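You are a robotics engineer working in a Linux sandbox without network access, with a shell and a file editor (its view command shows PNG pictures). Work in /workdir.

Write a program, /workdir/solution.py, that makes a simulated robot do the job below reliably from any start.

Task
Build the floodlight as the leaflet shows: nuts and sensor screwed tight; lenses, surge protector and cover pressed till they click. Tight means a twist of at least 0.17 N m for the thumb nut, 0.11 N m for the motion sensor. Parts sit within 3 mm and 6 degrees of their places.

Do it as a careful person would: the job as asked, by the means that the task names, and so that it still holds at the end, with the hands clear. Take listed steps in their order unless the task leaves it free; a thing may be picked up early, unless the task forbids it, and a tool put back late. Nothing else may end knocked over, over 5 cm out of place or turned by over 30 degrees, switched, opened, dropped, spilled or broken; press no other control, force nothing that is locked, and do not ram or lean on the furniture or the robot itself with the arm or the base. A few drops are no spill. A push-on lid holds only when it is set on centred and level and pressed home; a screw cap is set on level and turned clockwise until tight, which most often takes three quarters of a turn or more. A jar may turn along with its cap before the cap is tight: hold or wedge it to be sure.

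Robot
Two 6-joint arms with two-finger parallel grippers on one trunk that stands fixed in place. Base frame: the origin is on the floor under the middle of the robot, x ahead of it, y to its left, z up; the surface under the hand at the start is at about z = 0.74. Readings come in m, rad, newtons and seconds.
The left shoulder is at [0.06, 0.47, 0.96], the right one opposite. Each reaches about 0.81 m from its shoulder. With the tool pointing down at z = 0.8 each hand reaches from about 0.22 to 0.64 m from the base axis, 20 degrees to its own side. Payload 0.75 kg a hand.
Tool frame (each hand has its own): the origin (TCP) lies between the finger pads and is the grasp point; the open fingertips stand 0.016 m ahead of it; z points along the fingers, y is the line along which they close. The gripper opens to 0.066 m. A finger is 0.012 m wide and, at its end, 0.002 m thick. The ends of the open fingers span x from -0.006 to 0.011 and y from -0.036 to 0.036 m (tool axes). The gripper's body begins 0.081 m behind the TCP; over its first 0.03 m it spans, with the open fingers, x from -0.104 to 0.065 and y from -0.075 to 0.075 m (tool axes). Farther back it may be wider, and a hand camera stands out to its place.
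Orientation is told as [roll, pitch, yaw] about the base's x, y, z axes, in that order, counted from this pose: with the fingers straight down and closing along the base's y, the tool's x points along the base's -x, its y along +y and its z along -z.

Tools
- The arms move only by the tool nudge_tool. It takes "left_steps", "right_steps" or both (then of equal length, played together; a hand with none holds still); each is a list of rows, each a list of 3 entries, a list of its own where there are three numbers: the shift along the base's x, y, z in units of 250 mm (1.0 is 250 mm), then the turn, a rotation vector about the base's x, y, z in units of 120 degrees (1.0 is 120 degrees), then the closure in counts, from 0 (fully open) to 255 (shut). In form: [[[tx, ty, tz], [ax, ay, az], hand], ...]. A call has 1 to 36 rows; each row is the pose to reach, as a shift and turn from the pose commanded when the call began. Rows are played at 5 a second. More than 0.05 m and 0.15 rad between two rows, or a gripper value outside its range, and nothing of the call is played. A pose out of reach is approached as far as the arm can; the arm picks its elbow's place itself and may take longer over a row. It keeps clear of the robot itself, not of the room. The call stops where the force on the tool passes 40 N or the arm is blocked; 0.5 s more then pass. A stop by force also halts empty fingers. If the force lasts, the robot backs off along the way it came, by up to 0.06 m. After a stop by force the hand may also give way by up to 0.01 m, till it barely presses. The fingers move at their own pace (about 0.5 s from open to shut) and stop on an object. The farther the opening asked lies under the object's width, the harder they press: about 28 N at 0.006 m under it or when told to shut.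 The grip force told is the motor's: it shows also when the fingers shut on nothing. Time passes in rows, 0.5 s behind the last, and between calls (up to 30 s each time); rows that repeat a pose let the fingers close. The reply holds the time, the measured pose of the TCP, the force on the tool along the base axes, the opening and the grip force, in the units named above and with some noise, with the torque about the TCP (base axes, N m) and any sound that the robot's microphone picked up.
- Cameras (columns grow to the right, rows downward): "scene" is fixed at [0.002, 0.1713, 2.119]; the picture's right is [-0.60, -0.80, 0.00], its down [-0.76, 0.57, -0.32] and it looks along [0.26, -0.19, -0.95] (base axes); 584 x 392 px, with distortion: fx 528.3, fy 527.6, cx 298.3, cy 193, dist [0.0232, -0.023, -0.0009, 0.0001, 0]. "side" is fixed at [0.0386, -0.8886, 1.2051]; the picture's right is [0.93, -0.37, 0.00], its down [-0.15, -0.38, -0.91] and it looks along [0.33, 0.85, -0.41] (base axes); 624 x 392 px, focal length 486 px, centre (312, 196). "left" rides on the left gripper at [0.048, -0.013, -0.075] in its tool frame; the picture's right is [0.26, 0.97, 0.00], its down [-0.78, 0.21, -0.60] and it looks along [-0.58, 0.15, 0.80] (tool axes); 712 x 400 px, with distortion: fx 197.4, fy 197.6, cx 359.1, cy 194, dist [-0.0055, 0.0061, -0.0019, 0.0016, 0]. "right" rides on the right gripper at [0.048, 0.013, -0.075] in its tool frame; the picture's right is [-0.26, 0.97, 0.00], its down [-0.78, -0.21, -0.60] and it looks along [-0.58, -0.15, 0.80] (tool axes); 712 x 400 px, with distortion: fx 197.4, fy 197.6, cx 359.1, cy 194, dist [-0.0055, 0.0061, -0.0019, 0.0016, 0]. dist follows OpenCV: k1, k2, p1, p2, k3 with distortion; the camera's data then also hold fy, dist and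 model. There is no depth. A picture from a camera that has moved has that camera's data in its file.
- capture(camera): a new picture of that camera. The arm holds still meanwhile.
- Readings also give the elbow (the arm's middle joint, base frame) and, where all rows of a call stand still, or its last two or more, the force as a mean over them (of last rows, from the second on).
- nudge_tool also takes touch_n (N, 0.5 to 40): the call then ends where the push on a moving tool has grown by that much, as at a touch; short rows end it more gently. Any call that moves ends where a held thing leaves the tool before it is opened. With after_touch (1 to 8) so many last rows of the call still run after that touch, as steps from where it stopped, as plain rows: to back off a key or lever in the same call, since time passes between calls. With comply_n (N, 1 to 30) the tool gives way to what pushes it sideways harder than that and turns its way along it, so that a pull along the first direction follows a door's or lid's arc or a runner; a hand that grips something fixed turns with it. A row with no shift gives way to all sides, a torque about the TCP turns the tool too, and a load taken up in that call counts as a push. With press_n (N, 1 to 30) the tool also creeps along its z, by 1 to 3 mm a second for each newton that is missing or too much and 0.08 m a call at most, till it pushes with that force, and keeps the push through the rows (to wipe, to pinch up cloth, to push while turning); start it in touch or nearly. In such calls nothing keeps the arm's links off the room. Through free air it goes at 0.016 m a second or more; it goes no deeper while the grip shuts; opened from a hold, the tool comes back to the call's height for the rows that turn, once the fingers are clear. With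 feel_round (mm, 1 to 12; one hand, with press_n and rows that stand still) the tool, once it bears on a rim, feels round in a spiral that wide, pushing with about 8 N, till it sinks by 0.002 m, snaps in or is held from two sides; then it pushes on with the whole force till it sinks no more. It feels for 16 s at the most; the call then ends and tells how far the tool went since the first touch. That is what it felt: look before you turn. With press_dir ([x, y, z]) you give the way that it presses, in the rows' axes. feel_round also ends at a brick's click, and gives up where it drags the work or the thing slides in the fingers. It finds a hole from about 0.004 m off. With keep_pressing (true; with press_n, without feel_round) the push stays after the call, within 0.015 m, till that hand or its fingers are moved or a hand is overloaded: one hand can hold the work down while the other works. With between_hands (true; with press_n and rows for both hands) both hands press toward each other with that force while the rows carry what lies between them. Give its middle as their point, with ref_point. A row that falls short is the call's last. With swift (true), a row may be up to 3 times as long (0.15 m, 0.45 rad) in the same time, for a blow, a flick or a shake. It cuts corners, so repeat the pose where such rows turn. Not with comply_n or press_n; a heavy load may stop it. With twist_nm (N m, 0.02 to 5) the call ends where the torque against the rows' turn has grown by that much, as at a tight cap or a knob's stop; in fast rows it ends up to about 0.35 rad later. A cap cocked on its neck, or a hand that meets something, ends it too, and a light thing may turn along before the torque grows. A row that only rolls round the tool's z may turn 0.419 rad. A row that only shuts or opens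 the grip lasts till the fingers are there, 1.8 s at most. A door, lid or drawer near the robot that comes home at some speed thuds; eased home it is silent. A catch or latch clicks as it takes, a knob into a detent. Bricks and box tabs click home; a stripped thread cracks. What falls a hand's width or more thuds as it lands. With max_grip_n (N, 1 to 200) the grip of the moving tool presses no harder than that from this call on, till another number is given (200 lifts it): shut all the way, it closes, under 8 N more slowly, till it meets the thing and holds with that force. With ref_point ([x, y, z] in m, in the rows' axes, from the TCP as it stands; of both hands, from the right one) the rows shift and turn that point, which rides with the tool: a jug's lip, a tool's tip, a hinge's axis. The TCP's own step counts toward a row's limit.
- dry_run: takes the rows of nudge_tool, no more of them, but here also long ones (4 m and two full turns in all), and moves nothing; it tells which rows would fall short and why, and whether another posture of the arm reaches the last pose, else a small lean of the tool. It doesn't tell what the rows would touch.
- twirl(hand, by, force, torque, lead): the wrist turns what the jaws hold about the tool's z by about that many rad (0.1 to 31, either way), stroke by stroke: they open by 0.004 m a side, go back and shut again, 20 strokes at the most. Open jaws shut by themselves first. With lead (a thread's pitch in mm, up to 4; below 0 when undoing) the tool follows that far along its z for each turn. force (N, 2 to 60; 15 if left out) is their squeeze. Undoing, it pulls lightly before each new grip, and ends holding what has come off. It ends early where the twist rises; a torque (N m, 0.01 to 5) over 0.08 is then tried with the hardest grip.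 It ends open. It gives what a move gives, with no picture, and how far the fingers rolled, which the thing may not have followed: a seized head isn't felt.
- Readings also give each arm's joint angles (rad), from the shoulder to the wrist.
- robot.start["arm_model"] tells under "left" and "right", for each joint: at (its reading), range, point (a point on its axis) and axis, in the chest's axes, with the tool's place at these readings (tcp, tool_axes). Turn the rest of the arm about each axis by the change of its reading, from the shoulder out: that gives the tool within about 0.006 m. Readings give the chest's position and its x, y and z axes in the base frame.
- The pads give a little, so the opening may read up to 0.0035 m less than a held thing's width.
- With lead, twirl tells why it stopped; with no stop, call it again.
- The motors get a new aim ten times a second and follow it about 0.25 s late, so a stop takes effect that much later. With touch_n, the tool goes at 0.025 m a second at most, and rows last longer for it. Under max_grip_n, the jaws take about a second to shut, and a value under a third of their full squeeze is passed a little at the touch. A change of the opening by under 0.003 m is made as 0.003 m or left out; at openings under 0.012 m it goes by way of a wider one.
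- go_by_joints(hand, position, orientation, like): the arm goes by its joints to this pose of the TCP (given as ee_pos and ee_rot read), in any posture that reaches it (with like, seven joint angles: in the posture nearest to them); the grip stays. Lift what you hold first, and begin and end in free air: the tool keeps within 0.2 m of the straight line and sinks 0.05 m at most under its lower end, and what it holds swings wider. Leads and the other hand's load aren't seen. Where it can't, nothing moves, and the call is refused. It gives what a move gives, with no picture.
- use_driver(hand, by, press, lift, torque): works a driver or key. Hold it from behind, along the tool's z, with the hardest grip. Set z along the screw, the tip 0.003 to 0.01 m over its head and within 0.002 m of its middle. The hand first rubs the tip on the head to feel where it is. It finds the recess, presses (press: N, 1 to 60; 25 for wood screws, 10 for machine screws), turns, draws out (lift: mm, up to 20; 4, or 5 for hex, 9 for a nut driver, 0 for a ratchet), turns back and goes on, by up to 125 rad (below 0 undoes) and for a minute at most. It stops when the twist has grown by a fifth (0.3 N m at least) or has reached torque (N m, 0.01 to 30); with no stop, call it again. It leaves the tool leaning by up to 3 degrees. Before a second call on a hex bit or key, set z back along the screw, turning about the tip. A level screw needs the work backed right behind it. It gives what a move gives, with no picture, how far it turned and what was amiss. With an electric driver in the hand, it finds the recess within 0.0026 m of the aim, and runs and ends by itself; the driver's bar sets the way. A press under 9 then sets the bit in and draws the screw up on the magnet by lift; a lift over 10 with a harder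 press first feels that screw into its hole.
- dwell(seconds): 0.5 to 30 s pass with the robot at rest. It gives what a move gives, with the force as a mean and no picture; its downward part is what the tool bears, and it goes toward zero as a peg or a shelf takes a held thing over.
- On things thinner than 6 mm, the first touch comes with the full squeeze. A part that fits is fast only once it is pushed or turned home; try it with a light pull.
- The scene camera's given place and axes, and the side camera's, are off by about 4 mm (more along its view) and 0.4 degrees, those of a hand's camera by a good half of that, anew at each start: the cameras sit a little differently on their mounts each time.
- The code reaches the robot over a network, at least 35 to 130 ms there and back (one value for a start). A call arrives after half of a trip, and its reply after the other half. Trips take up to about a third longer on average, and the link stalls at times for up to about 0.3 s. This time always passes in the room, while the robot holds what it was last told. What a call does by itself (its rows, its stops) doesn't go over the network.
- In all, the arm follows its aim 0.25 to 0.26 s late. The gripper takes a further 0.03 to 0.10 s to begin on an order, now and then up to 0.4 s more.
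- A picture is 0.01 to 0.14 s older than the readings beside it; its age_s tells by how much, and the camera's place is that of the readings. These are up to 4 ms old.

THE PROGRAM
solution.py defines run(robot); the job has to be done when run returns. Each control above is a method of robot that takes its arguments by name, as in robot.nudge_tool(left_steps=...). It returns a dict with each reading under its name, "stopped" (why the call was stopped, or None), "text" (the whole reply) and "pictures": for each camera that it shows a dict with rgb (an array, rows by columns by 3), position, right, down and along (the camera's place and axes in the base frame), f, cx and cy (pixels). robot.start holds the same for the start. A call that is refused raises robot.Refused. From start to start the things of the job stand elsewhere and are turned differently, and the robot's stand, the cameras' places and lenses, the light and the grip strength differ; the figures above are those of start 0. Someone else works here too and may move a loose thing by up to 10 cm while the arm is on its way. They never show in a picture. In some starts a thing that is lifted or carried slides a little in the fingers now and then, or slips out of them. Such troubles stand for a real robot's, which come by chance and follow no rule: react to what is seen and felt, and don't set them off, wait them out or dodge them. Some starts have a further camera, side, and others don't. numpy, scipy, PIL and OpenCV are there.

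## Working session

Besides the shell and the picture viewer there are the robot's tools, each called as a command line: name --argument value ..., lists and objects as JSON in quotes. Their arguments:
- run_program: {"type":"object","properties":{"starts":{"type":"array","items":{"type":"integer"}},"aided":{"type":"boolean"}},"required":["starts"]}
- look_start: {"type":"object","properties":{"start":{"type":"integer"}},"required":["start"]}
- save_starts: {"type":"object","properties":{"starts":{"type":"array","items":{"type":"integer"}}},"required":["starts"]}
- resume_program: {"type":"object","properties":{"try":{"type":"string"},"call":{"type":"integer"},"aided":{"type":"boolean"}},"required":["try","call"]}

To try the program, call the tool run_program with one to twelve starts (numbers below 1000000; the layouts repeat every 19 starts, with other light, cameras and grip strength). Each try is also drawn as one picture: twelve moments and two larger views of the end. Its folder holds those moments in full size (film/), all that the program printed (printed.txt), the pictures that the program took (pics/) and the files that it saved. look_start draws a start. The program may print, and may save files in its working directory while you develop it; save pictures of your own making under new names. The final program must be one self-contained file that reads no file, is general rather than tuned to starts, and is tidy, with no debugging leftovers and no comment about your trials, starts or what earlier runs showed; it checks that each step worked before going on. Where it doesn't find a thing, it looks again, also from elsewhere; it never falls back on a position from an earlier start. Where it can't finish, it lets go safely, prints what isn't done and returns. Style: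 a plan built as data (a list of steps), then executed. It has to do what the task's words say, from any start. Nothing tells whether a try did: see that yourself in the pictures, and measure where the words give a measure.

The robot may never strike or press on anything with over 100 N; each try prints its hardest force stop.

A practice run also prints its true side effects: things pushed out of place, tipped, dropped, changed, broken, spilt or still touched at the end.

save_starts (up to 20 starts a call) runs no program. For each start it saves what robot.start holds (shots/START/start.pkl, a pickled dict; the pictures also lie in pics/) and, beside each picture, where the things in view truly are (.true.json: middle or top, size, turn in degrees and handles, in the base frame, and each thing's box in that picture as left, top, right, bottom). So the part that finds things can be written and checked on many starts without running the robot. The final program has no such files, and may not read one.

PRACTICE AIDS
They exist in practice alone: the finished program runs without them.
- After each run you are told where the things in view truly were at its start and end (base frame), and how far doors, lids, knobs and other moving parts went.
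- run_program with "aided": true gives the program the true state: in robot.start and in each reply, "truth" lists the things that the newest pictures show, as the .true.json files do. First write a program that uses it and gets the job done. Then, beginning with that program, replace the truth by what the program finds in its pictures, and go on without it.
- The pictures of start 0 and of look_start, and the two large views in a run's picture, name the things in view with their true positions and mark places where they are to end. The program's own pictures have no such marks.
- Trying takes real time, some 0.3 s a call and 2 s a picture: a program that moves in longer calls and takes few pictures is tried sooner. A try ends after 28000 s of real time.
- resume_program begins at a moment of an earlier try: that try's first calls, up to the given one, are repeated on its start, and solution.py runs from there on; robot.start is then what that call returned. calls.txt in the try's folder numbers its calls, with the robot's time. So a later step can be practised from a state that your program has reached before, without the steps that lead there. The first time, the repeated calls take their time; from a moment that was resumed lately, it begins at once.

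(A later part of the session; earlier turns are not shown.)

```bash
cd /workdir; ./lg 021 | cut -c1-200 | head -170
```

```text
 2 4.6 [0. 0. 0. 0. 0. 0.] [-5.9 1.8 25.7 -0. -8.4 -0.9]
 3 5.5 [0. 0. 0. 1. 2. 2.] [-0. 9.9 11.9 -1. -4.6 -2. ]
 4 6.3 [0. 0. 0. 2. 4. 4.] [-0. 10.9 10.6 -2. -4.7 -4. ]
 5 7.1 [0. 0. 0. 3. 6. 6.] [0.8 10.7 21.6 -2.8 -10.2 -0.2]
 6 8.0 [0. 0. 0. 4. 8. 8.] [0.3 10.7 21.6 -1.8 -12.2 -3. ]
 7 8.8 [0. 0. 0. 5. 10. 10.] [-0.1 11.2 17.3 -2.8 -6.6 -5.3]
 8 9.6 [0. 0. 0. 6. 12. 12.] [-0.5 10.1 16.2 -1.6 -5.2 -0.9]
 9 10.4 [0. 0. 0. 7. 14. 14.] [-0.5 10.6 15. -2.6 -6.7 -2.9]
 10 11.3 [0. 0. 0. 8. 16. 16.] [-0.5 10.8 14.7 -3.6 -8.5 -4.9]
 11 12.1 [0. 0. 0. 7. 14. 14.] [-0.5 11. 14.2 -2.6 -6.2 -2.9]
 12 12.9 [0. 0. 0. 6. 12. 12.] [-0.5 11.2 14.3 -1.6 -4.4 -0.9]
 13 13.7 [0. 0. 0. 5. 10. 10.] [-0.5 12.5 5.6 -0.6 3.8 1.1]
 14 14.6 [0. 0. 0. 4. 8. 8.] [-0.3 14.4 1.8 -0.6 5.5 3.4]
 15 15.4 [0. 0. 0. 3. 6. 6.] [0. 14. 2.8 -0.6 5.1 5.8]
 16 16.2 [0. 0. 0. 2. 4. 4.] [-0.1 14.3 3.5 0.2 4.1 2.7]
 17 17.1 [0. 0. 0. 1. 2. 2.] [-0.1 14.6 3.4 1.2 6. 4.7]
 18 17.9 [0. 0. 0. 0. 0. 0.] [-0.4 12.2 4.7 2.2 5.4 6.4]
 19 18.7 [0. 0. 0. -1. -2. -2.] [0.3 15. 13.8 1. -1.7 2.4]
 20 19.6 [0. 0. 0. -2. -4. -4.] [-0.2 14.6 2.1 2. 5. 3.9]
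 21 20.4 [0. 0. 0. -3. -6. -6.] [0.2 15. 14.9 0.9 -4.6 1.4]
 22 21.2 [0. 0. 0. 10. 20. 20.] [-0.1 15.8 12.8 -2.2 -4.9 -3.8]
 23 22.1 [0. 0. 0. -10. -20. -20.] [-0.1 16.1 7.9 0.7 11.5 9. ]
 24 23.0 [0. 0. 0. 5. 10. 10.] [0.1 17. 13.9 -4.8 -15.1 -3. ]
 25 23.8 [0. 0. 0. -5. -10. -10.] [-0.1 15.6 7.6 2.8 2.6 1.2]
 26 24.6 [0. 0. 0. 0. 0. 0.] [-0.1 16. 7.7 -1.1 -7.7 -3.9]
 27 25.5 [0. 5. 0. 0. 0. 0.] [0.5 11.2 15.8 -0.1 -8. -2.5]
 28 26.3 [0. 10. 0. 0. 0. 0.] [0.5 12.6 3.8 -0.1 3.6 -2.4]
 29 27.2 [0. 15. 0. 0. 0. 0.] [0.4 10. 6.2 -0.1 -1. -2.6]
 30 28.0 [0. 20. 0. 0. 0. 0.] [0.2 7.4 7.7 -0.1 -2. -3.7]
 31 28.8 [0. 25. 0. 0. 0. 0.] [-0.1 13.5 5.3 -0.2 1.1 -4. ]
 32 29.7 [0. 30. 0. 0. 0. 0.] [0.1 11. 13.9 -0.2 -6.1 -3.9]
 33 30.5 [0. 15. 0. 0. 0. 0.] [0.1 22.8 3.3 -0.2 3.9 -3.9]
 34 31.4 [0. 0. 0. 0. 0. 0.] [-0.3 39.6 7.6 -0.2 1.4 -3.2]
 35 32.2 [0. -5. 0. 0. 0. 0.] [0.1 33.6 17.3 -0.2 -6.1 -3.9]
 36 33.1 [0. -10. 0. 0. 0. 0.] [0.1 36.3 7.6 -0.2 0.8 -3.9]
 37 34.0 [0. -15. 0. 0. 0. 0.] [0. 40.6 -10.8 -0.1 14.9 -2.9]
 38 34.8 [0. 0. 0. 0. 0. 0.] [0.1 24.6 10.9 -0.1 -4.3 -3.9]
 39 35.8 nudge [0.1 25.7 9.8 -0.2 -2.6 -3.9]
 40 37.0 nudge [0.1 24.1 12.4 -0.2 -3.5 -3.9]
 41 38.5 nudge [0.1 24.5 10.6 -0.2 -2.1 -3.9]
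 42 41.1 [0. 0. 0. 0. 0. 2500.] [-0.2 23.9 -0.5 2.1 2.8 -7.3]
 43 45.6 [0. 0. 0. 0. 0. -2500.] [0.4 22.8 6.1 -1.5 3.1 6.3]
 44 48.7 [0. 0. 0. 0. 0. 0.] [-2.8 15.9 -1.5 -0.3 2.6 0.5]
 45 49.5 [0. 0. 0. 1. 2. 2.] [-1.5 15.3 -0.1 -1.2 -1.2 -0.4]
 46 50.3 [0. 0. 0. 2. 4. 4.] [-1.5 15.5 -0.4 -2.3 -2.2 -0.1]
 47 51.2 [0. 0. 0. 3. 6. 6.] [0.2 15.3 -0. -6.4 -4.3 2. ]
 48 52.0 [0. 0. 0. 4. 8. 8.] [-0.2 15.9 0.4 0.3 -0.4 2.1]
 49 52.8 [0. 0. 0. 5. 10. 10.] [-0.5 15.7 0.8 -0.8 -2.5 -0.1]
 50 53.6 [0. 0. 0. 6. 12. 12.] [-0.5 15.5 1.2 -1.8 -4.7 -2.1]
 51 54.5 [0. 0. 0. 7. 14. 14.] [0.8 15.3 1.5 -5.8 -6.8 9.8]
 52 55.3 [0. 0. 0. 8. 16. 16.] [0. 14. 1.8 -0.6 -0.8 2.7]
 53 56.1 [0. 0. 0. 7. 14. 14.] [0.4 13.8 2.1 0.5 1. 5. ]
 54 57.0 [0. 0. 0. 6. 12. 12.] [-3.5 14.5 1.1 7.3 4.3 -14.7]
 55 57.8 [0. 0. 0. 5. 10. 10.] [-2.5 14.5 2.2 3.2 -2.6 -5.5]
 56 58.6 [0. 0. 0. 4. 8. 8.] [-2.5 13.9 2.9 4.2 -1.8 -3.5]
 57 59.5 [0. 0. 0. 3. 6. 6.] [-2.5 13.7 3.2 5.2 0.1 -1.5]
 58 60.4 [0. 0. 0. 2. 4. 4.] [-3.1 13. 3.5 2. -3.5 0.5]
 59 61.2 [0. 0. 0. 1. 2. 2.] [-3.1 12.1 4.8 3. -3.9 2.5]
 60 62.0 [0. 0. 0. 0. 0. 0.] [-3.1 11.8 4.8 4. -1.5 4.5]
 61 62.8 [0. 0. 0. -1. -2. -2.] [-3.1 11.8 4.8 5. 0.5 6.5]
 62 63.6 [0. 0. 0. -2. -4. -4.] [-2. 12.7 4.5 1.7 -4.1 2.3]
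 63 64.5 [0. 0. 0. -3. -6. -6.] [-2. 12.7 4.6 2.7 -2.3 4.3]
 64 65.3 [0. 0. 0. 10. 20. 20.] [-1.2 12.6 4.3 -4.5 0.1 2.1]
 65 66.2 [0. 0. 0. -10. -20. -20.] [0.8 12.8 4.3 -0.5 4.7 8.9]
 66 67.1 [0. 0. 0. 5. 10. 10.] [2.4 11.7 3.8 -8.3 -9.5 4.2]
 67 68.0 [0. 0. 0. -5. -10. -10.] [1. 10.9 4.7 4.8 6.4 -0.8]
 68 68.8 [0. 0. 0. 0. 0. 0.] [0.5 10.9 4.7 -0.1 -3.5 0.5]
 69 69.7 [0. 5. 0. 0. 0. 0.] [0.5 5.9 4.7 -0.1 -3.5 0.5]
 70 70.5 [0. 10. 0. 0. 0. 0.] [0.1 2.2 4.2 -0.2 -0.4 0.4]
 71 71.3 [0. 15. 0. 0. 0. 0.] [0.1 1.4 4.3 -0.3 -1.7 0.4]
 72 72.2 [0. 20. 0. 0. 0. 0.] [1.3 1.5 4.7 -0.1 -2.2 1.4]
 73 73.0 [0. 25. 0. 0. 0. 0.] [0.1 1.1 4.4 -0.3 -2.5 0.4]
 74 73.9 [0. 30. 0. 0. 0. 0.] [0.1 1.5 3.3 -0.3 0.2 0.4]
 75 74.7 [0. 15. 0. 0. 0. 0.] [0.3 15.9 3.5 3.3 0.6 -5.5]
 76 75.5 [0. 0. 0. 0. 0. 0.] [-0.2 19. 3.2 3.5 2.7 -8.2]
 77 76.4 [0. -5. 0. 0. 0. 0.] [-0.4 20.3 3.5 -0. 2.2 4.7]
 78 77.2 [0. -10. 0. 0. 0. 0.] [-0.8 17. 2.7 -0.2 2.3 -5.6]
 79 78.0 [0. -15. 0. 0. 0. 0.] [-0.3 20.7 2.5 -0.3 2.7 -5. ]
 80 78.9 [0. 0. 0. 0. 0. 0.] [-0.9 6. 2.2 0.1 2.8 6.1]
 81 79.9 nudge [-0.9 5.7 2.5 0.1 2.7 6.1]
 82 81.2 nudge [-1. 5.3 3.2 -0.4 1.5 1.3]
 83 82.4 nudge [0.2 5.8 2.6 -3.4 2.6 8.1]
 84 85.0 [0. 0. 0. 0. 0. 2500.] [0.7 5.7 3.3 -3.9 1.4 3.1]
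 85 89.7 [0. 0. 0. 0. 0. -2500.] [2.6 6.6 2.1 -4.2 2.5 14.1]
```

```bash
cd /workdir && ls && wc -l src/*.py dev/*.py && cat build.py
```

```text
build.py
dev
layouts.txt
lg
pics
runs
shots
solution.py
src
start0
v
   100 src/a_geom.py
   158 src/b_shapes.py
   143 src/c_vision.py
   232 src/d_arm.py
    62 src/e_plan.py
   354 src/g_job.py
    11 dev/an3.py
    52 dev/ba1.py
    24 dev/ba2.py
    53 dev/base0.py
    18 dev/e1.py
    27 dev/e2.py
    28 dev/e3.py
    19 dev/e4.py
    64 dev/edge.py
    20 dev/err1.py
    22 dev/err2.py
    24 dev/fing.py
    25 dev/geo.py
    84 dev/hooks.py
    24 dev/lib.py
     9 dev/mont.py
    10 dev/plot.py
    20 dev/t1.py
    17 dev/t10.py
    10 dev/t11.py
     6 dev/t12.py
    20 dev/t13.py
    35 dev/t2.py
     9 dev/t3.py
    13 dev/t4.py
    24 dev/t5.py
    20 dev/t6.py
    16 dev/t7.py
    20 dev/t8.py
     8 dev/t9.py
    36 dev/x1.py
    20 dev/x2.py
    11 dev/x3.py
    11 dev/x4.py
    15 dev/x5.py
     9 dev/x6.py
    14 dev/x7.py
  1897 total
"""build.py [final] | [until=N] [from=RUN:STEP] [extra=FILE]"""
import sys,glob,pickle
o=dict((a.split('=')+[1])[:2] for a in sys.argv[1:])
s=''.join(open(f).read() for f in sorted(glob.glob('/workdir/src/*.py')))
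if 'final' not in o:
    res=None
    if 'from' in o:
        run,step=o['from'].split(':'); d=glob.glob(f'/workdir/runs/{run}*')[0]
        L=pickle.load(open(d+'/log.pkl','rb')); off=int(open(d+'/calls.txt').read().strip().split('\n')[-1].split()[0])-max(l.get('n',0) for l in L)
        l=[l for l in L if l['kind']=='state' and l['step']==int(step)][0]; res=pickle.dumps(l['state']); print('resume',d,'at call',l['n']+off)
    s+=open('/workdir/dev/hooks.py').read()+f"RESUME={res!r}\nUNTIL={o.get('until',99)}\n"
    if 'extra' in o: s+=open(o['extra']).read()
open('/workdir/solution.py','w').write(s); compile(s,'s','exec')
```

```bash
cd /workdir && cat src/a_geom.py src/b_shapes.py
```

```text
"""Builds the floodlight in the order of its leaflet.

The fixed camera tells roughly where things lie. Each hand camera then fits edge models to what it
sees: the floodlight's body and the fingers calibrate the arm, and the part in the fingers tells how
it is held. The soft joints are steered one by one across their friction.

Lengths are millimetres, angles radians and poses 4 x 4 matrices. A part's frame has its origin in
the middle of its underside, z up and y along its longer side.
"""
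import itertools
from dataclasses import dataclass, field

import cv2
import numpy as np
from scipy.spatial import ConvexHull
from scipy.spatial.transform import Rotation

DEG = np.pi / 180
TABLE = 740.0
UP = np.array([0.0, 0.0, 1.0])


class Trouble(Exception):
    """A step has not worked."""


# ---------------------------------------------------------------------------------------- geometry

def pose(shift=(0, 0, 0), turn=(0, 0, 0)):
    """The pose with that origin and that rotation vector or matrix."""
    result = np.eye(4)
    turn = np.array(turn, float)
    result[:3, :3] = turn if turn.ndim == 2 else cv2.Rodrigues(turn)[0]
    result[:3, 3] = shift
    return result


def level(x, y, z, yaw=0.0):
    return pose((x, y, z), (0, 0, yaw))


def raised(frame, height):
    return level(0, 0, height) @ frame


def inverse(frame):
    return pose(-frame[:3, 3] @ frame[:3, :3], frame[:3, :3].T)


def carry(frame, points):
    return np.asarray(points) @ frame[:3, :3].T + frame[:3, 3]


def rotation_vector(matrix):
    return Rotation.from_matrix(matrix[:3, :3]).as_rotvec()


def twist(frame):
    """A pose as six numbers: its shift and its rotation vector."""
    return np.r_[frame[:3, 3], rotation_vector(frame)]


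def untwist(six):
    return pose(six[:3], six[3:])


def difference(goal, start):
    """The shift and the turn from one pose to another, along the base's axes."""
    return np.r_[goal[:3, 3] - start[:3, 3], rotation_vector(goal[:3, :3] @ start[:3, :3].T)]


def heading(frame):
    return np.arctan2(frame[1, 0], frame[0, 0])


def wrapped(angle):
    return (angle + np.pi) % (2 * np.pi) - np.pi


def slant(frame):
    return np.arccos(np.clip(frame[2, 2], -1, 1))


def apart(first, second):
    """The distance between two poses as seen from above."""
    return np.linalg.norm(first[:2, 3] - second[:2, 3])


def unit(vectors):
    return vectors / (np.linalg.norm(vectors, axis=-1, keepdims=True) + 1e-12)


def spread(x, y, z, roll, pitch, yaw):
    """The covariance of a twist from its deviations in millimetres and degrees."""
    return np.diag([x, y, z, roll * DEG, pitch * DEG, yaw * DEG]) ** 2


FINGERS_DOWN = pose(turn=(0, np.pi, 0))


# ------------------------------------------------------------------------------------------ shapes

def line_samples(start, end, step):
    start, end = np.array(start, float), np.array(end, float)
    count = int(np.linalg.norm(end - start) / step + 0.5)
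    shares = (np.arange(count)[:, None] + 0.5) / max(count, 1)
    return start + shares * (end - start), np.tile(unit(end - start), (count, 1))


def circle_samples(centre, radius, height, step):
    angles = np.linspace(0, 2 * np.pi, max(6, int(2 * np.pi * radius / step)), endpoint=False)
    cos, sin = np.cos(angles), np.sin(angles)
    return np.c_[centre + radius * np.c_[cos, sin], np.full(len(cos), height)], np.c_[-sin, cos, 0 * cos]


def slab_span(eye, rays, low, high):
    """Where rays enter and leave the room between parallel planes."""
    first, second = (low - eye) / rays, (high - eye) / rays
    return np.minimum(first, second), np.maximum(first, second)


def tube_span(eye, rays, centre, radius):
    """Where rays enter and leave an endless upright tube."""
    offset = eye[:2] - centre
    square, linear = (rays[:, :2] ** 2).sum(1), rays[:, :2] @ offset
    under_root = linear ** 2 - square * (offset @ offset - radius ** 2)
    root = np.sqrt(np.maximum(under_root, 0))
    return np.where(under_root > 0, (-linear - root) / square, np.inf), (root - linear) / square


class Block:
    """An upright box (two half sizes) or cylinder (a radius), with its rough colours and its holes."""

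    def __init__(self, centre, half, heights, top, side=None, holes=()):
        self.centre, self.half = np.array(centre, float), np.array(half, float)
        self.low, self.high = heights
        self.top = np.ones(3) * top
        self.side = self.top / 2 if side is None else np.ones(3) * side
        self.holes = holes

    def moved(self, x, y, z):
        holes = [(np.add(centre, (x, y)), radius) for centre, radius in self.holes]
        return Block(self.centre + (x, y), self.half, (self.low + z, self.high + z), self.top, self.side, holes)

    def cast(self, eye, rays):
        """The depth and the colour at which each ray meets the block."""
        lid, floor = slab_span(eye[2], rays[:, 2], self.low, self.high)
        if self.half.ndim:
            near, far = slab_span(eye[:2], rays[:, :2], self.centre - self.half, self.centre + self.half)
            near, far = near.max(1), far.min(1)
        else:
            near, far = tube_span(eye, rays, self.centre, self.half)
        depth, on_top = np.maximum(near, lid), lid >= near
        depth[(depth > np.minimum(far, floor)) | (depth < 0)] = np.inf
        for centre, radius in self.holes:
            near, far = tube_span(eye, rays, np.array(centre), radius)
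            inside = on_top & (near < lid) & (lid < far)
            depth[inside] = np.where(far < floor, far, np.inf)[inside]
            on_top &= ~inside
        return depth, np.where(on_top[:, None], self.top, self.side)

    def curves(self, eye, step):
        """Points and tangents on all that may show as an edge from the eye."""
        if self.half.ndim:
            corners = self.centre + self.half * [(1, 1), (-1, 1), (-1, -1), (1, -1)]
        else:
            offset = eye[:2] - self.centre
            opening = np.arccos(min(1.0, self.half / np.linalg.norm(offset)))
            angles = np.arctan2(offset[1], offset[0]) + np.array([-opening, opening])
            corners = self.centre + self.half * np.c_[np.cos(angles), np.sin(angles)]
        for corner in corners:
            yield line_samples((*corner, self.low), (*corner, self.high), step)
        for height in (self.high, self.low) if self.high - self.low > 1 else (self.high,):
            for centre, radius in self.holes:
                yield circle_samples(centre, radius, height, step)
            if self.half.ndim:
                for start, end in zip(corners, np.roll(corners, 1, 0)):
                    yield line_samples((*start, height), (*end, height), step)
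            else:
                yield circle_samples(self.centre, self.half, height, step)


class Hull:
    """The convex hull of some corners: it hides what lies behind it, but has no edges to be fitted."""

    def __init__(self, corners, colour):
        self.planes, self.colour = ConvexHull(corners).equations, np.ones(3) * colour

    def cast(self, eye, rays):
        slopes = rays @ self.planes[:, :3].T + 1e-12
        depths = -(self.planes[:, :3] @ eye + self.planes[:, 3]) / slopes
        near, far = np.where(slopes < 0, depths, 0).max(1), np.where(slopes > 0, depths, np.inf).min(1)
        return np.where(near < far, near, np.inf), np.tile(self.colour, (len(rays), 1))

    def curves(self, eye, step):
        return ()


def walls(centre, half, thickness, heights):
    """The four walls of a rim or a pocket."""
    (x, y), (depth, width), inset = centre, half, thickness / 2
    return [block for sign in (-1, 1) for block in (
        Block((x + sign * (depth - inset), y), (inset, width), heights, 135, 55),
        Block((x, y + sign * (width - inset)), (depth, inset), heights, 135, 55))]


def dome(radius, base, top, colour, layers):
    """Half an ellipsoid as a stack of discs."""
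    angles = np.arange(1, layers + 1) / (layers + 1) * np.pi / 2
    return [Block((0, 0), radius * np.cos(a), (base, base + (top - base) * np.sin(a)), colour, colour)
            for a in angles]


def finger_corners(opening):
    """The corners of each finger in the tool's frame."""
    corners = [(x, y, 17) for x in (-2.5, 11) for y in (-0.7, 3.5)]
    corners += [(-14.5, -0.7, -56), (-14.5, 30, -56), (25, -0.7, -40), (26, 30, -40)]
    return [(np.array(corners) + (0, opening / 2, 0)) * (1, side, 1) for side in (-1, 1)]


def finger_shape(opening):
    """Both fingers and their roots in the tool's frame."""
    outline = (-15, -53), (-15, -90), (33, -90), (33, -48), (26, -39)
    roots = [[(x, side * (y + opening / 2), z) for x, z in outline for y in (-0.7, 48)] for side in (-1, 1)]
    return [Hull(corners, 42) for corners in finger_corners(opening) + roots]


WOOD, IVORY = np.array([130.0, 98.0, 72.0]), (220, 212, 198)
ROW_X, STUD_Y, LENS_PITCH = -37.0, 88.0, 30.0
FLOOR_Z, PAD_Z, STUD_Z, POCKET_Z, BOSS_Z = 23.0, 33.0, 50.0, 29.0, 31.0

MAT_SHAPE = [Block((0, 0), (100, 160), (2.9, 3), (62, 95, 72), (62, 95, 72))]
BODY_SHAPE = [
    Block((0, 0), (75, 125), (18, FLOOR_Z), 115, 55),
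    Block((ROW_X, 0), (15.75, 99.8), (FLOOR_Z, PAD_Z), 225, 90),
    Block((38, -72), 10.9, (FLOOR_Z, BOSS_Z), 45, 42),
    Block((38, -72), 5, (BOSS_Z, 40), 45, 45),
    *[Block((ROW_X, y), 2.9, (PAD_Z, STUD_Z - 1), 160, 160) for y in (-STUD_Y, STUD_Y)],
    *walls((0, 0), (75, 125), 2.5, (FLOOR_Z, 27.1)),
    *walls((38, 68.2), (20.7, 37.8), 1.8, (FLOOR_Z, POCKET_Z)),
    *walls((38, 6.1), (14.9, 14.9), 2.2, (FLOOR_Z, POCKET_Z)),
    Hull(list(itertools.product((-74, 74), (-124, 124), (3, 18))), 55),
    Hull(list(itertools.product((28, 48), (125, 144), (8, 26))), 55),
]
BOARD_SHAPE = [Block((0, 0), (22.1, 100.1), (0, 3), 240, 170, [((0, y), 3.3) for y in (-STUD_Y, STUD_Y)])]
PLATE_SHAPE = [Block((0, 0), (20, 100), (0, 6), 70, 32,
                     [((0, y), 3.2) for y in (-STUD_Y, STUD_Y)]
                     + [((0, n * LENS_PITCH), 10) for n in range(-2, 3)])]
NUT_SHAPE = [Block((0, 0), 12, (4, 13), (220, 165, 40), (110, 70, 12), [((0, 0), 3)])]
LENS_SHAPE = [Block((0, 0), 9.5, (0, 6), 120, 120), Block((0, 0), 12, (6, 15.5), (215, 222, 220), 150),
              *dome(12, 15.5, 18, (215, 222, 220), 2)]
SURGE_SHAPE = [Block((0, 0), (11.75, 11.75), (0, 24), (58, 92, 155), (35, 55, 100))]
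DRIVER_SHAPE = [Block((0, 0), (18, 35), (0, 22), 235, 130)]
COVER_SHAPE = [Block((0, 0), (24, 60.5), (0, 30), 165, 85)]
SENSOR_SHAPE = [Block((0, 0), 15.5, (0, 14), 38, 32), Block((0, 0), 13.5, (14, 16), IVORY, IVORY),
                *dome(13.5, 15.5, 29.3, IVORY, 8)]
```

```bash
cd /workdir && cat src/c_vision.py src/e_plan.py
```

```text
# ------------------------------------------------------------------------------------------ vision

CHANNELS = np.array([[1 / 3, 1 / 3, 1 / 3], [1.2, -1.2, 0], [0.6, 0.6, -1.2]])


@dataclass
class Edges:
    """Samples on the visible edges of a shape."""
    points: np.ndarray      # in the shape's frame
    pixels: np.ndarray
    normals: np.ndarray     # across the edge, in the picture
    contrast: np.ndarray    # the change of the channels that is expected along the normal
    slopes: np.ndarray      # pixels along the normal for each part of the shape's twist


@dataclass
class Fit:
    """Where a shape was found, how surely, and which share of its edges the picture bears out."""
    pose: np.ndarray
    covariance: np.ndarray
    score: float


def sample(image, pixels):
    grid = pixels.reshape(len(pixels), -1, 2).astype(np.float32)
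    values = cv2.remap(image, grid, None, cv2.INTER_LINEAR, borderMode=cv2.BORDER_REPLICATE)
    return values.reshape(pixels.shape[:-1] + image.shape[2:])


class View:
    """A picture with its camera. A scene is a list of (shape, pose) pairs."""

    def __init__(self, picture):
        axes = np.array([picture["right"], picture["down"], picture["along"]]).T
        self.pose = pose(np.array(picture["position"]) * 1000, rotation_vector(axes))
        self.focal = np.array([picture["f"], picture.get("fy", picture["f"])])
        self.centre = np.array([picture["cx"], picture["cy"]])
        self.distortion = picture.get("dist", np.zeros(5))
        self.rgb = np.asarray(picture["rgb"], np.float32)
        self.channels = (self.rgb @ CHANNELS.T).astype(np.float32)
        self.foreground = []

    def project(self, points):
        local = carry(inverse(self.pose), points)
        depth = np.maximum(local[..., 2], 1e-3)
        x, y = np.clip(local[..., 0] / depth, -3, 3), np.clip(local[..., 1] / depth, -3, 3)
        (k1, k2, p1, p2, k3), r = self.distortion, x * x + y * y
        gain = 1 + r * (k1 + r * (k2 + r * k3))
        return self.centre + self.focal * np.stack([x * gain + 2 * p1 * x * y + p2 * (r + 2 * x * x),
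                                                    y * gain + 2 * p2 * x * y + p1 * (r + 2 * y * y)], -1)

    def shows(self, pixels):
        return ((pixels > 4) & (pixels < np.array(self.rgb.shape[1::-1]) - 5)).all(-1)

    def cast(self, scene, rays):
        """The depth and the colour that the scene has along each ray."""
        depth, colour = np.full(len(rays), np.inf), np.tile(WOOD, (len(rays), 1))
        for shape, frame in scene:
            eye, local = carry(inverse(frame), self.pose[:3, 3]), rays @ frame[:3, :3] + 1e-12
            for solid in shape:
                own_depth, own_colour = solid.cast(eye, local)
                nearer = own_depth < depth
                depth[nearer], colour[nearer] = own_depth[nearer], own_colour[nearer]
        return depth, colour

    def edges(self, shape, frame, scene):
        """The edges that the shape should show at that pose among the other things."""
        eye = carry(inverse(frame), self.pose[:3, 3])
        step = 4 * np.linalg.norm(eye) / self.focal[0]
        points, tangents = map(np.vstack, zip(*[c for solid in shape for c in solid.curves(eye, step)]))
        seen = self.shows(self.project(carry(frame, points)))
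        points, tangents = points[seen], tangents[seen]
        across = unit(np.cross(points - eye, tangents))
        pixels = self.project(carry(frame, points))
        motion = np.stack([self.project(carry(frame, points + d)) - pixels for d in np.eye(3) / 20], -1) * 20
        normals = unit(np.einsum("nij,nj->ni", motion, tangents))[:, ::-1] * (1, -1)
        normals *= np.sign(np.einsum("ni,nij,nj->n", normals, motion, across))[:, None]
        slopes = np.einsum("ni,nij->nj", normals, motion)
        rays = np.vstack([unit(points - eye) + side * across for side in (3e-4, -3e-4)]) @ frame[:3, :3].T
        depth, colour = self.cast([(shape, frame), *scene, *self.foreground], rays)
        contrast = (colour[:len(points)] - colour[len(points):]) @ CHANNELS.T
        keep = depth.reshape(2, -1).min(0) > np.linalg.norm(points - eye, axis=1) - 1.2
        keep &= np.linalg.norm(contrast, axis=1) > 12
        return Edges(points[keep], pixels[keep], normals[keep], contrast[keep],
                     np.c_[slopes, np.cross(points, slopes)][keep])

    def measure(self, edges, reach):
        """How far along its normal each edge really lies, and how strong it is."""
        steps = np.arange(-reach - 1.5, reach + 1.6, 0.5)
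        normals = edges.normals[:, None, None]
        pixels = (edges.pixels[:, None, None] + normals * steps[:, None, None]
                  + normals[..., ::-1] * (1, -1) * np.array([[-1.5], [-0.5], [0.5], [1.5]]))
        profile = np.einsum("nsc,nc->ns", sample(self.channels, pixels).mean(2), unit(edges.contrast))
        rise = (profile[:, 4:] + profile[:, 3:-1] - profile[:, 1:-3] - profile[:, :-4]) / 3
        before, here, after, steps = rise[:, :-2], rise[:, 1:-1], rise[:, 2:], steps[3:-3]
        peaks = np.where((here >= before) & (here > after), np.maximum(here, 0), 0)
        offsets = steps + 0.25 * np.clip((before - after) / np.minimum(before - 2 * here + after, -1e-6), -1, 1)
        best = np.arange(len(peaks)), (peaks * np.exp(-(steps / reach) ** 2)).argmax(1)
        return offsets[best], peaks[best]

    def search(self, edges, frame, covariance, blur):
        """The twist, drawn from that covariance, under which the edges suit the picture best."""
        random = np.random.default_rng(0)
        chosen = random.permutation(len(edges.points))[:250]
        points, wanted = edges.points[chosen], unit(edges.contrast[chosen])
        wanted = np.c_[wanted * edges.normals[chosen, :1], wanted * edges.normals[chosen, 1:]]
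        weights = np.minimum(np.linalg.norm(edges.contrast[chosen], axis=1), 120)
        mean = np.zeros(6)
        for sigma in np.geomspace(blur, 1.0, int(3 + blur)):
            smooth = cv2.GaussianBlur(self.channels, (0, 0), sigma) * (sigma / 8)
            twists = random.multivariate_normal(mean, covariance, 600)
            moved = points @ Rotation.from_rotvec(-twists[:, 3:]).as_matrix() + twists[:, None, :3]
            pixels = self.project(carry(frame, moved))
            rise = np.concatenate([sample(cv2.Sobel(smooth, -1, *d), pixels) for d in ((1, 0), (0, 1))], -1)
            best = twists[np.argsort(np.tanh((rise * wanted).sum(2) / 14) @ weights)[-40:]]
            mean, covariance = best.mean(0), 1.3 * np.cov(best.T)
        return mean

    def fit(self, shape, frame, covariance, scene=()):
        """Finds a shape near the expected pose; the covariance is that of a twist in its own frame."""
        edges = self.edges(shape, frame, scene)
        if len(edges.points) < 8:
            return Fit(frame, covariance, 0.0)
        doubt = np.sqrt(np.einsum("ni,ij,nj->n", edges.slopes, covariance, edges.slopes).mean())
        change = self.search(edges, frame, covariance, min(0.7 * doubt, 7)) if doubt > 2 else np.zeros(6)
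        prior = np.linalg.inv(covariance)
        for reach in (4, 3, 2, 2):
            edges = self.edges(shape, frame @ untwist(change), scene)
            if len(edges.points) < 8:
                return Fit(frame, covariance, 0.0)
            offsets, strength = self.measure(edges, reach)
            misses = offsets
            for _ in range(6):
                weights = 1.5 * strength ** 2 / (strength ** 2 + 100) / (1 + (4 * misses / reach) ** 2)
                information = prior + edges.slopes.T @ (edges.slopes * weights[:, None])
                step = np.linalg.solve(information, edges.slopes.T @ (weights * offsets) - prior @ change)
                misses = offsets - edges.slopes @ step
            change = change + step
        borne_out = np.clip(strength / 6 - 0.3, 0, 1) * np.clip(2 - 1.5 * np.abs(misses), 0, 1)
        score = np.average(borne_out, weights=np.minimum(np.linalg.norm(edges.contrast, axis=1), 80))
        return Fit(frame @ untwist(change), np.linalg.inv(information), score)


# -------------------------------------------------------------------------------------------- plan

@dataclass(eq=False)
class Kind:
    """A kind of part; the fingers close across its width."""
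    name: str
    shape: list
    size: tuple         # width, length, height
    tips: float         # how far over its underside the fingertips hold it
    turns: int          # how many turns about its upright axis leave it the same
    rest: float = 0.0   # how far over the table it waits


ROUND = 24
BOARD = Kind("diode board", BOARD_SHAPE, (44, 200, 3), -4.0, 2, rest=16)
PLATE = Kind("lens plate", PLATE_SHAPE, (40, 200, 6), -1.5, 2, rest=16)
NUT = Kind("thumb nut", NUT_SHAPE, (24.5, 24.5, 13), 4.0, ROUND)
LENS = Kind("lens", LENS_SHAPE, (24, 24, 18), 9.0, ROUND)
SURGE = Kind("surge protector", SURGE_SHAPE, (24, 24, 24), 12.0, 4)
DRIVER = Kind("lamp driver", DRIVER_SHAPE, (36, 70, 22), 11.0, 2)
COVER = Kind("gear cover", COVER_SHAPE, (48, 121, 30), 14.0, 2)
SENSOR = Kind("motion sensor", SENSOR_SHAPE, (31, 31, 29), 4.5, ROUND)


@dataclass(eq=False)
class Step:
    """One part to be put on the body."""
    kind: Kind
    seat: tuple         # where its underside ends, in the body's frame
    entry: float        # the height at which it meets what guides it
    left: float         # the height over its seat from which on it is guided
    fastening: str      # "lay", "press" or "screw"
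    amount: float = 0   # the greatest push in newtons, or the twist in newton metres
    turns: float = 0    # how many turns its thread runs freely


PLAN = [
    Step(BOARD, (ROW_X, 0, PAD_Z), STUD_Z, 3, "lay"),
    Step(PLATE, (ROW_X, 0, PAD_Z + 3), STUD_Z, 3, "lay"),
    *[Step(NUT, (ROW_X, y, PAD_Z + 9), STUD_Z, 7.3, "screw", 0.17, 6) for y in (STUD_Y, -STUD_Y)],
    *[Step(LENS, (ROW_X, n * LENS_PITCH, PAD_Z + 3), PAD_Z + 9, 3.6, "press", 26) for n in range(-2, 3)],
    Step(SURGE, (38, 6, FLOOR_Z), POCKET_Z, 3.6, "press", 26),
    Step(DRIVER, (38, 68, FLOOR_Z), POCKET_Z, 2.5, "lay"),
    Step(COVER, (38, 48.5, FLOOR_Z), FLOOR_Z + 24, 7, "press", 26),
    Step(SENSOR, (38, -72, BOSS_Z), BOSS_Z + 9.5, 8.5, "screw", 0.11),
]


@dataclass(eq=False)
class Thing:
    """A part where it was last seen."""
    kind: Kind
    pose: np.ndarray

    def distance(self, points):
        """How far these points are from it."""
        local, size = carry(inverse(self.pose), points), np.array(self.kind.size)
        radius = size[0] / 2 * (self.kind.turns == ROUND)
        aside = np.linalg.norm(np.maximum(np.abs(local[..., :2]) - size[:2] / 2 + radius, 0), axis=-1) - radius
        return np.maximum(aside, local[..., 2] - size[2])
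```

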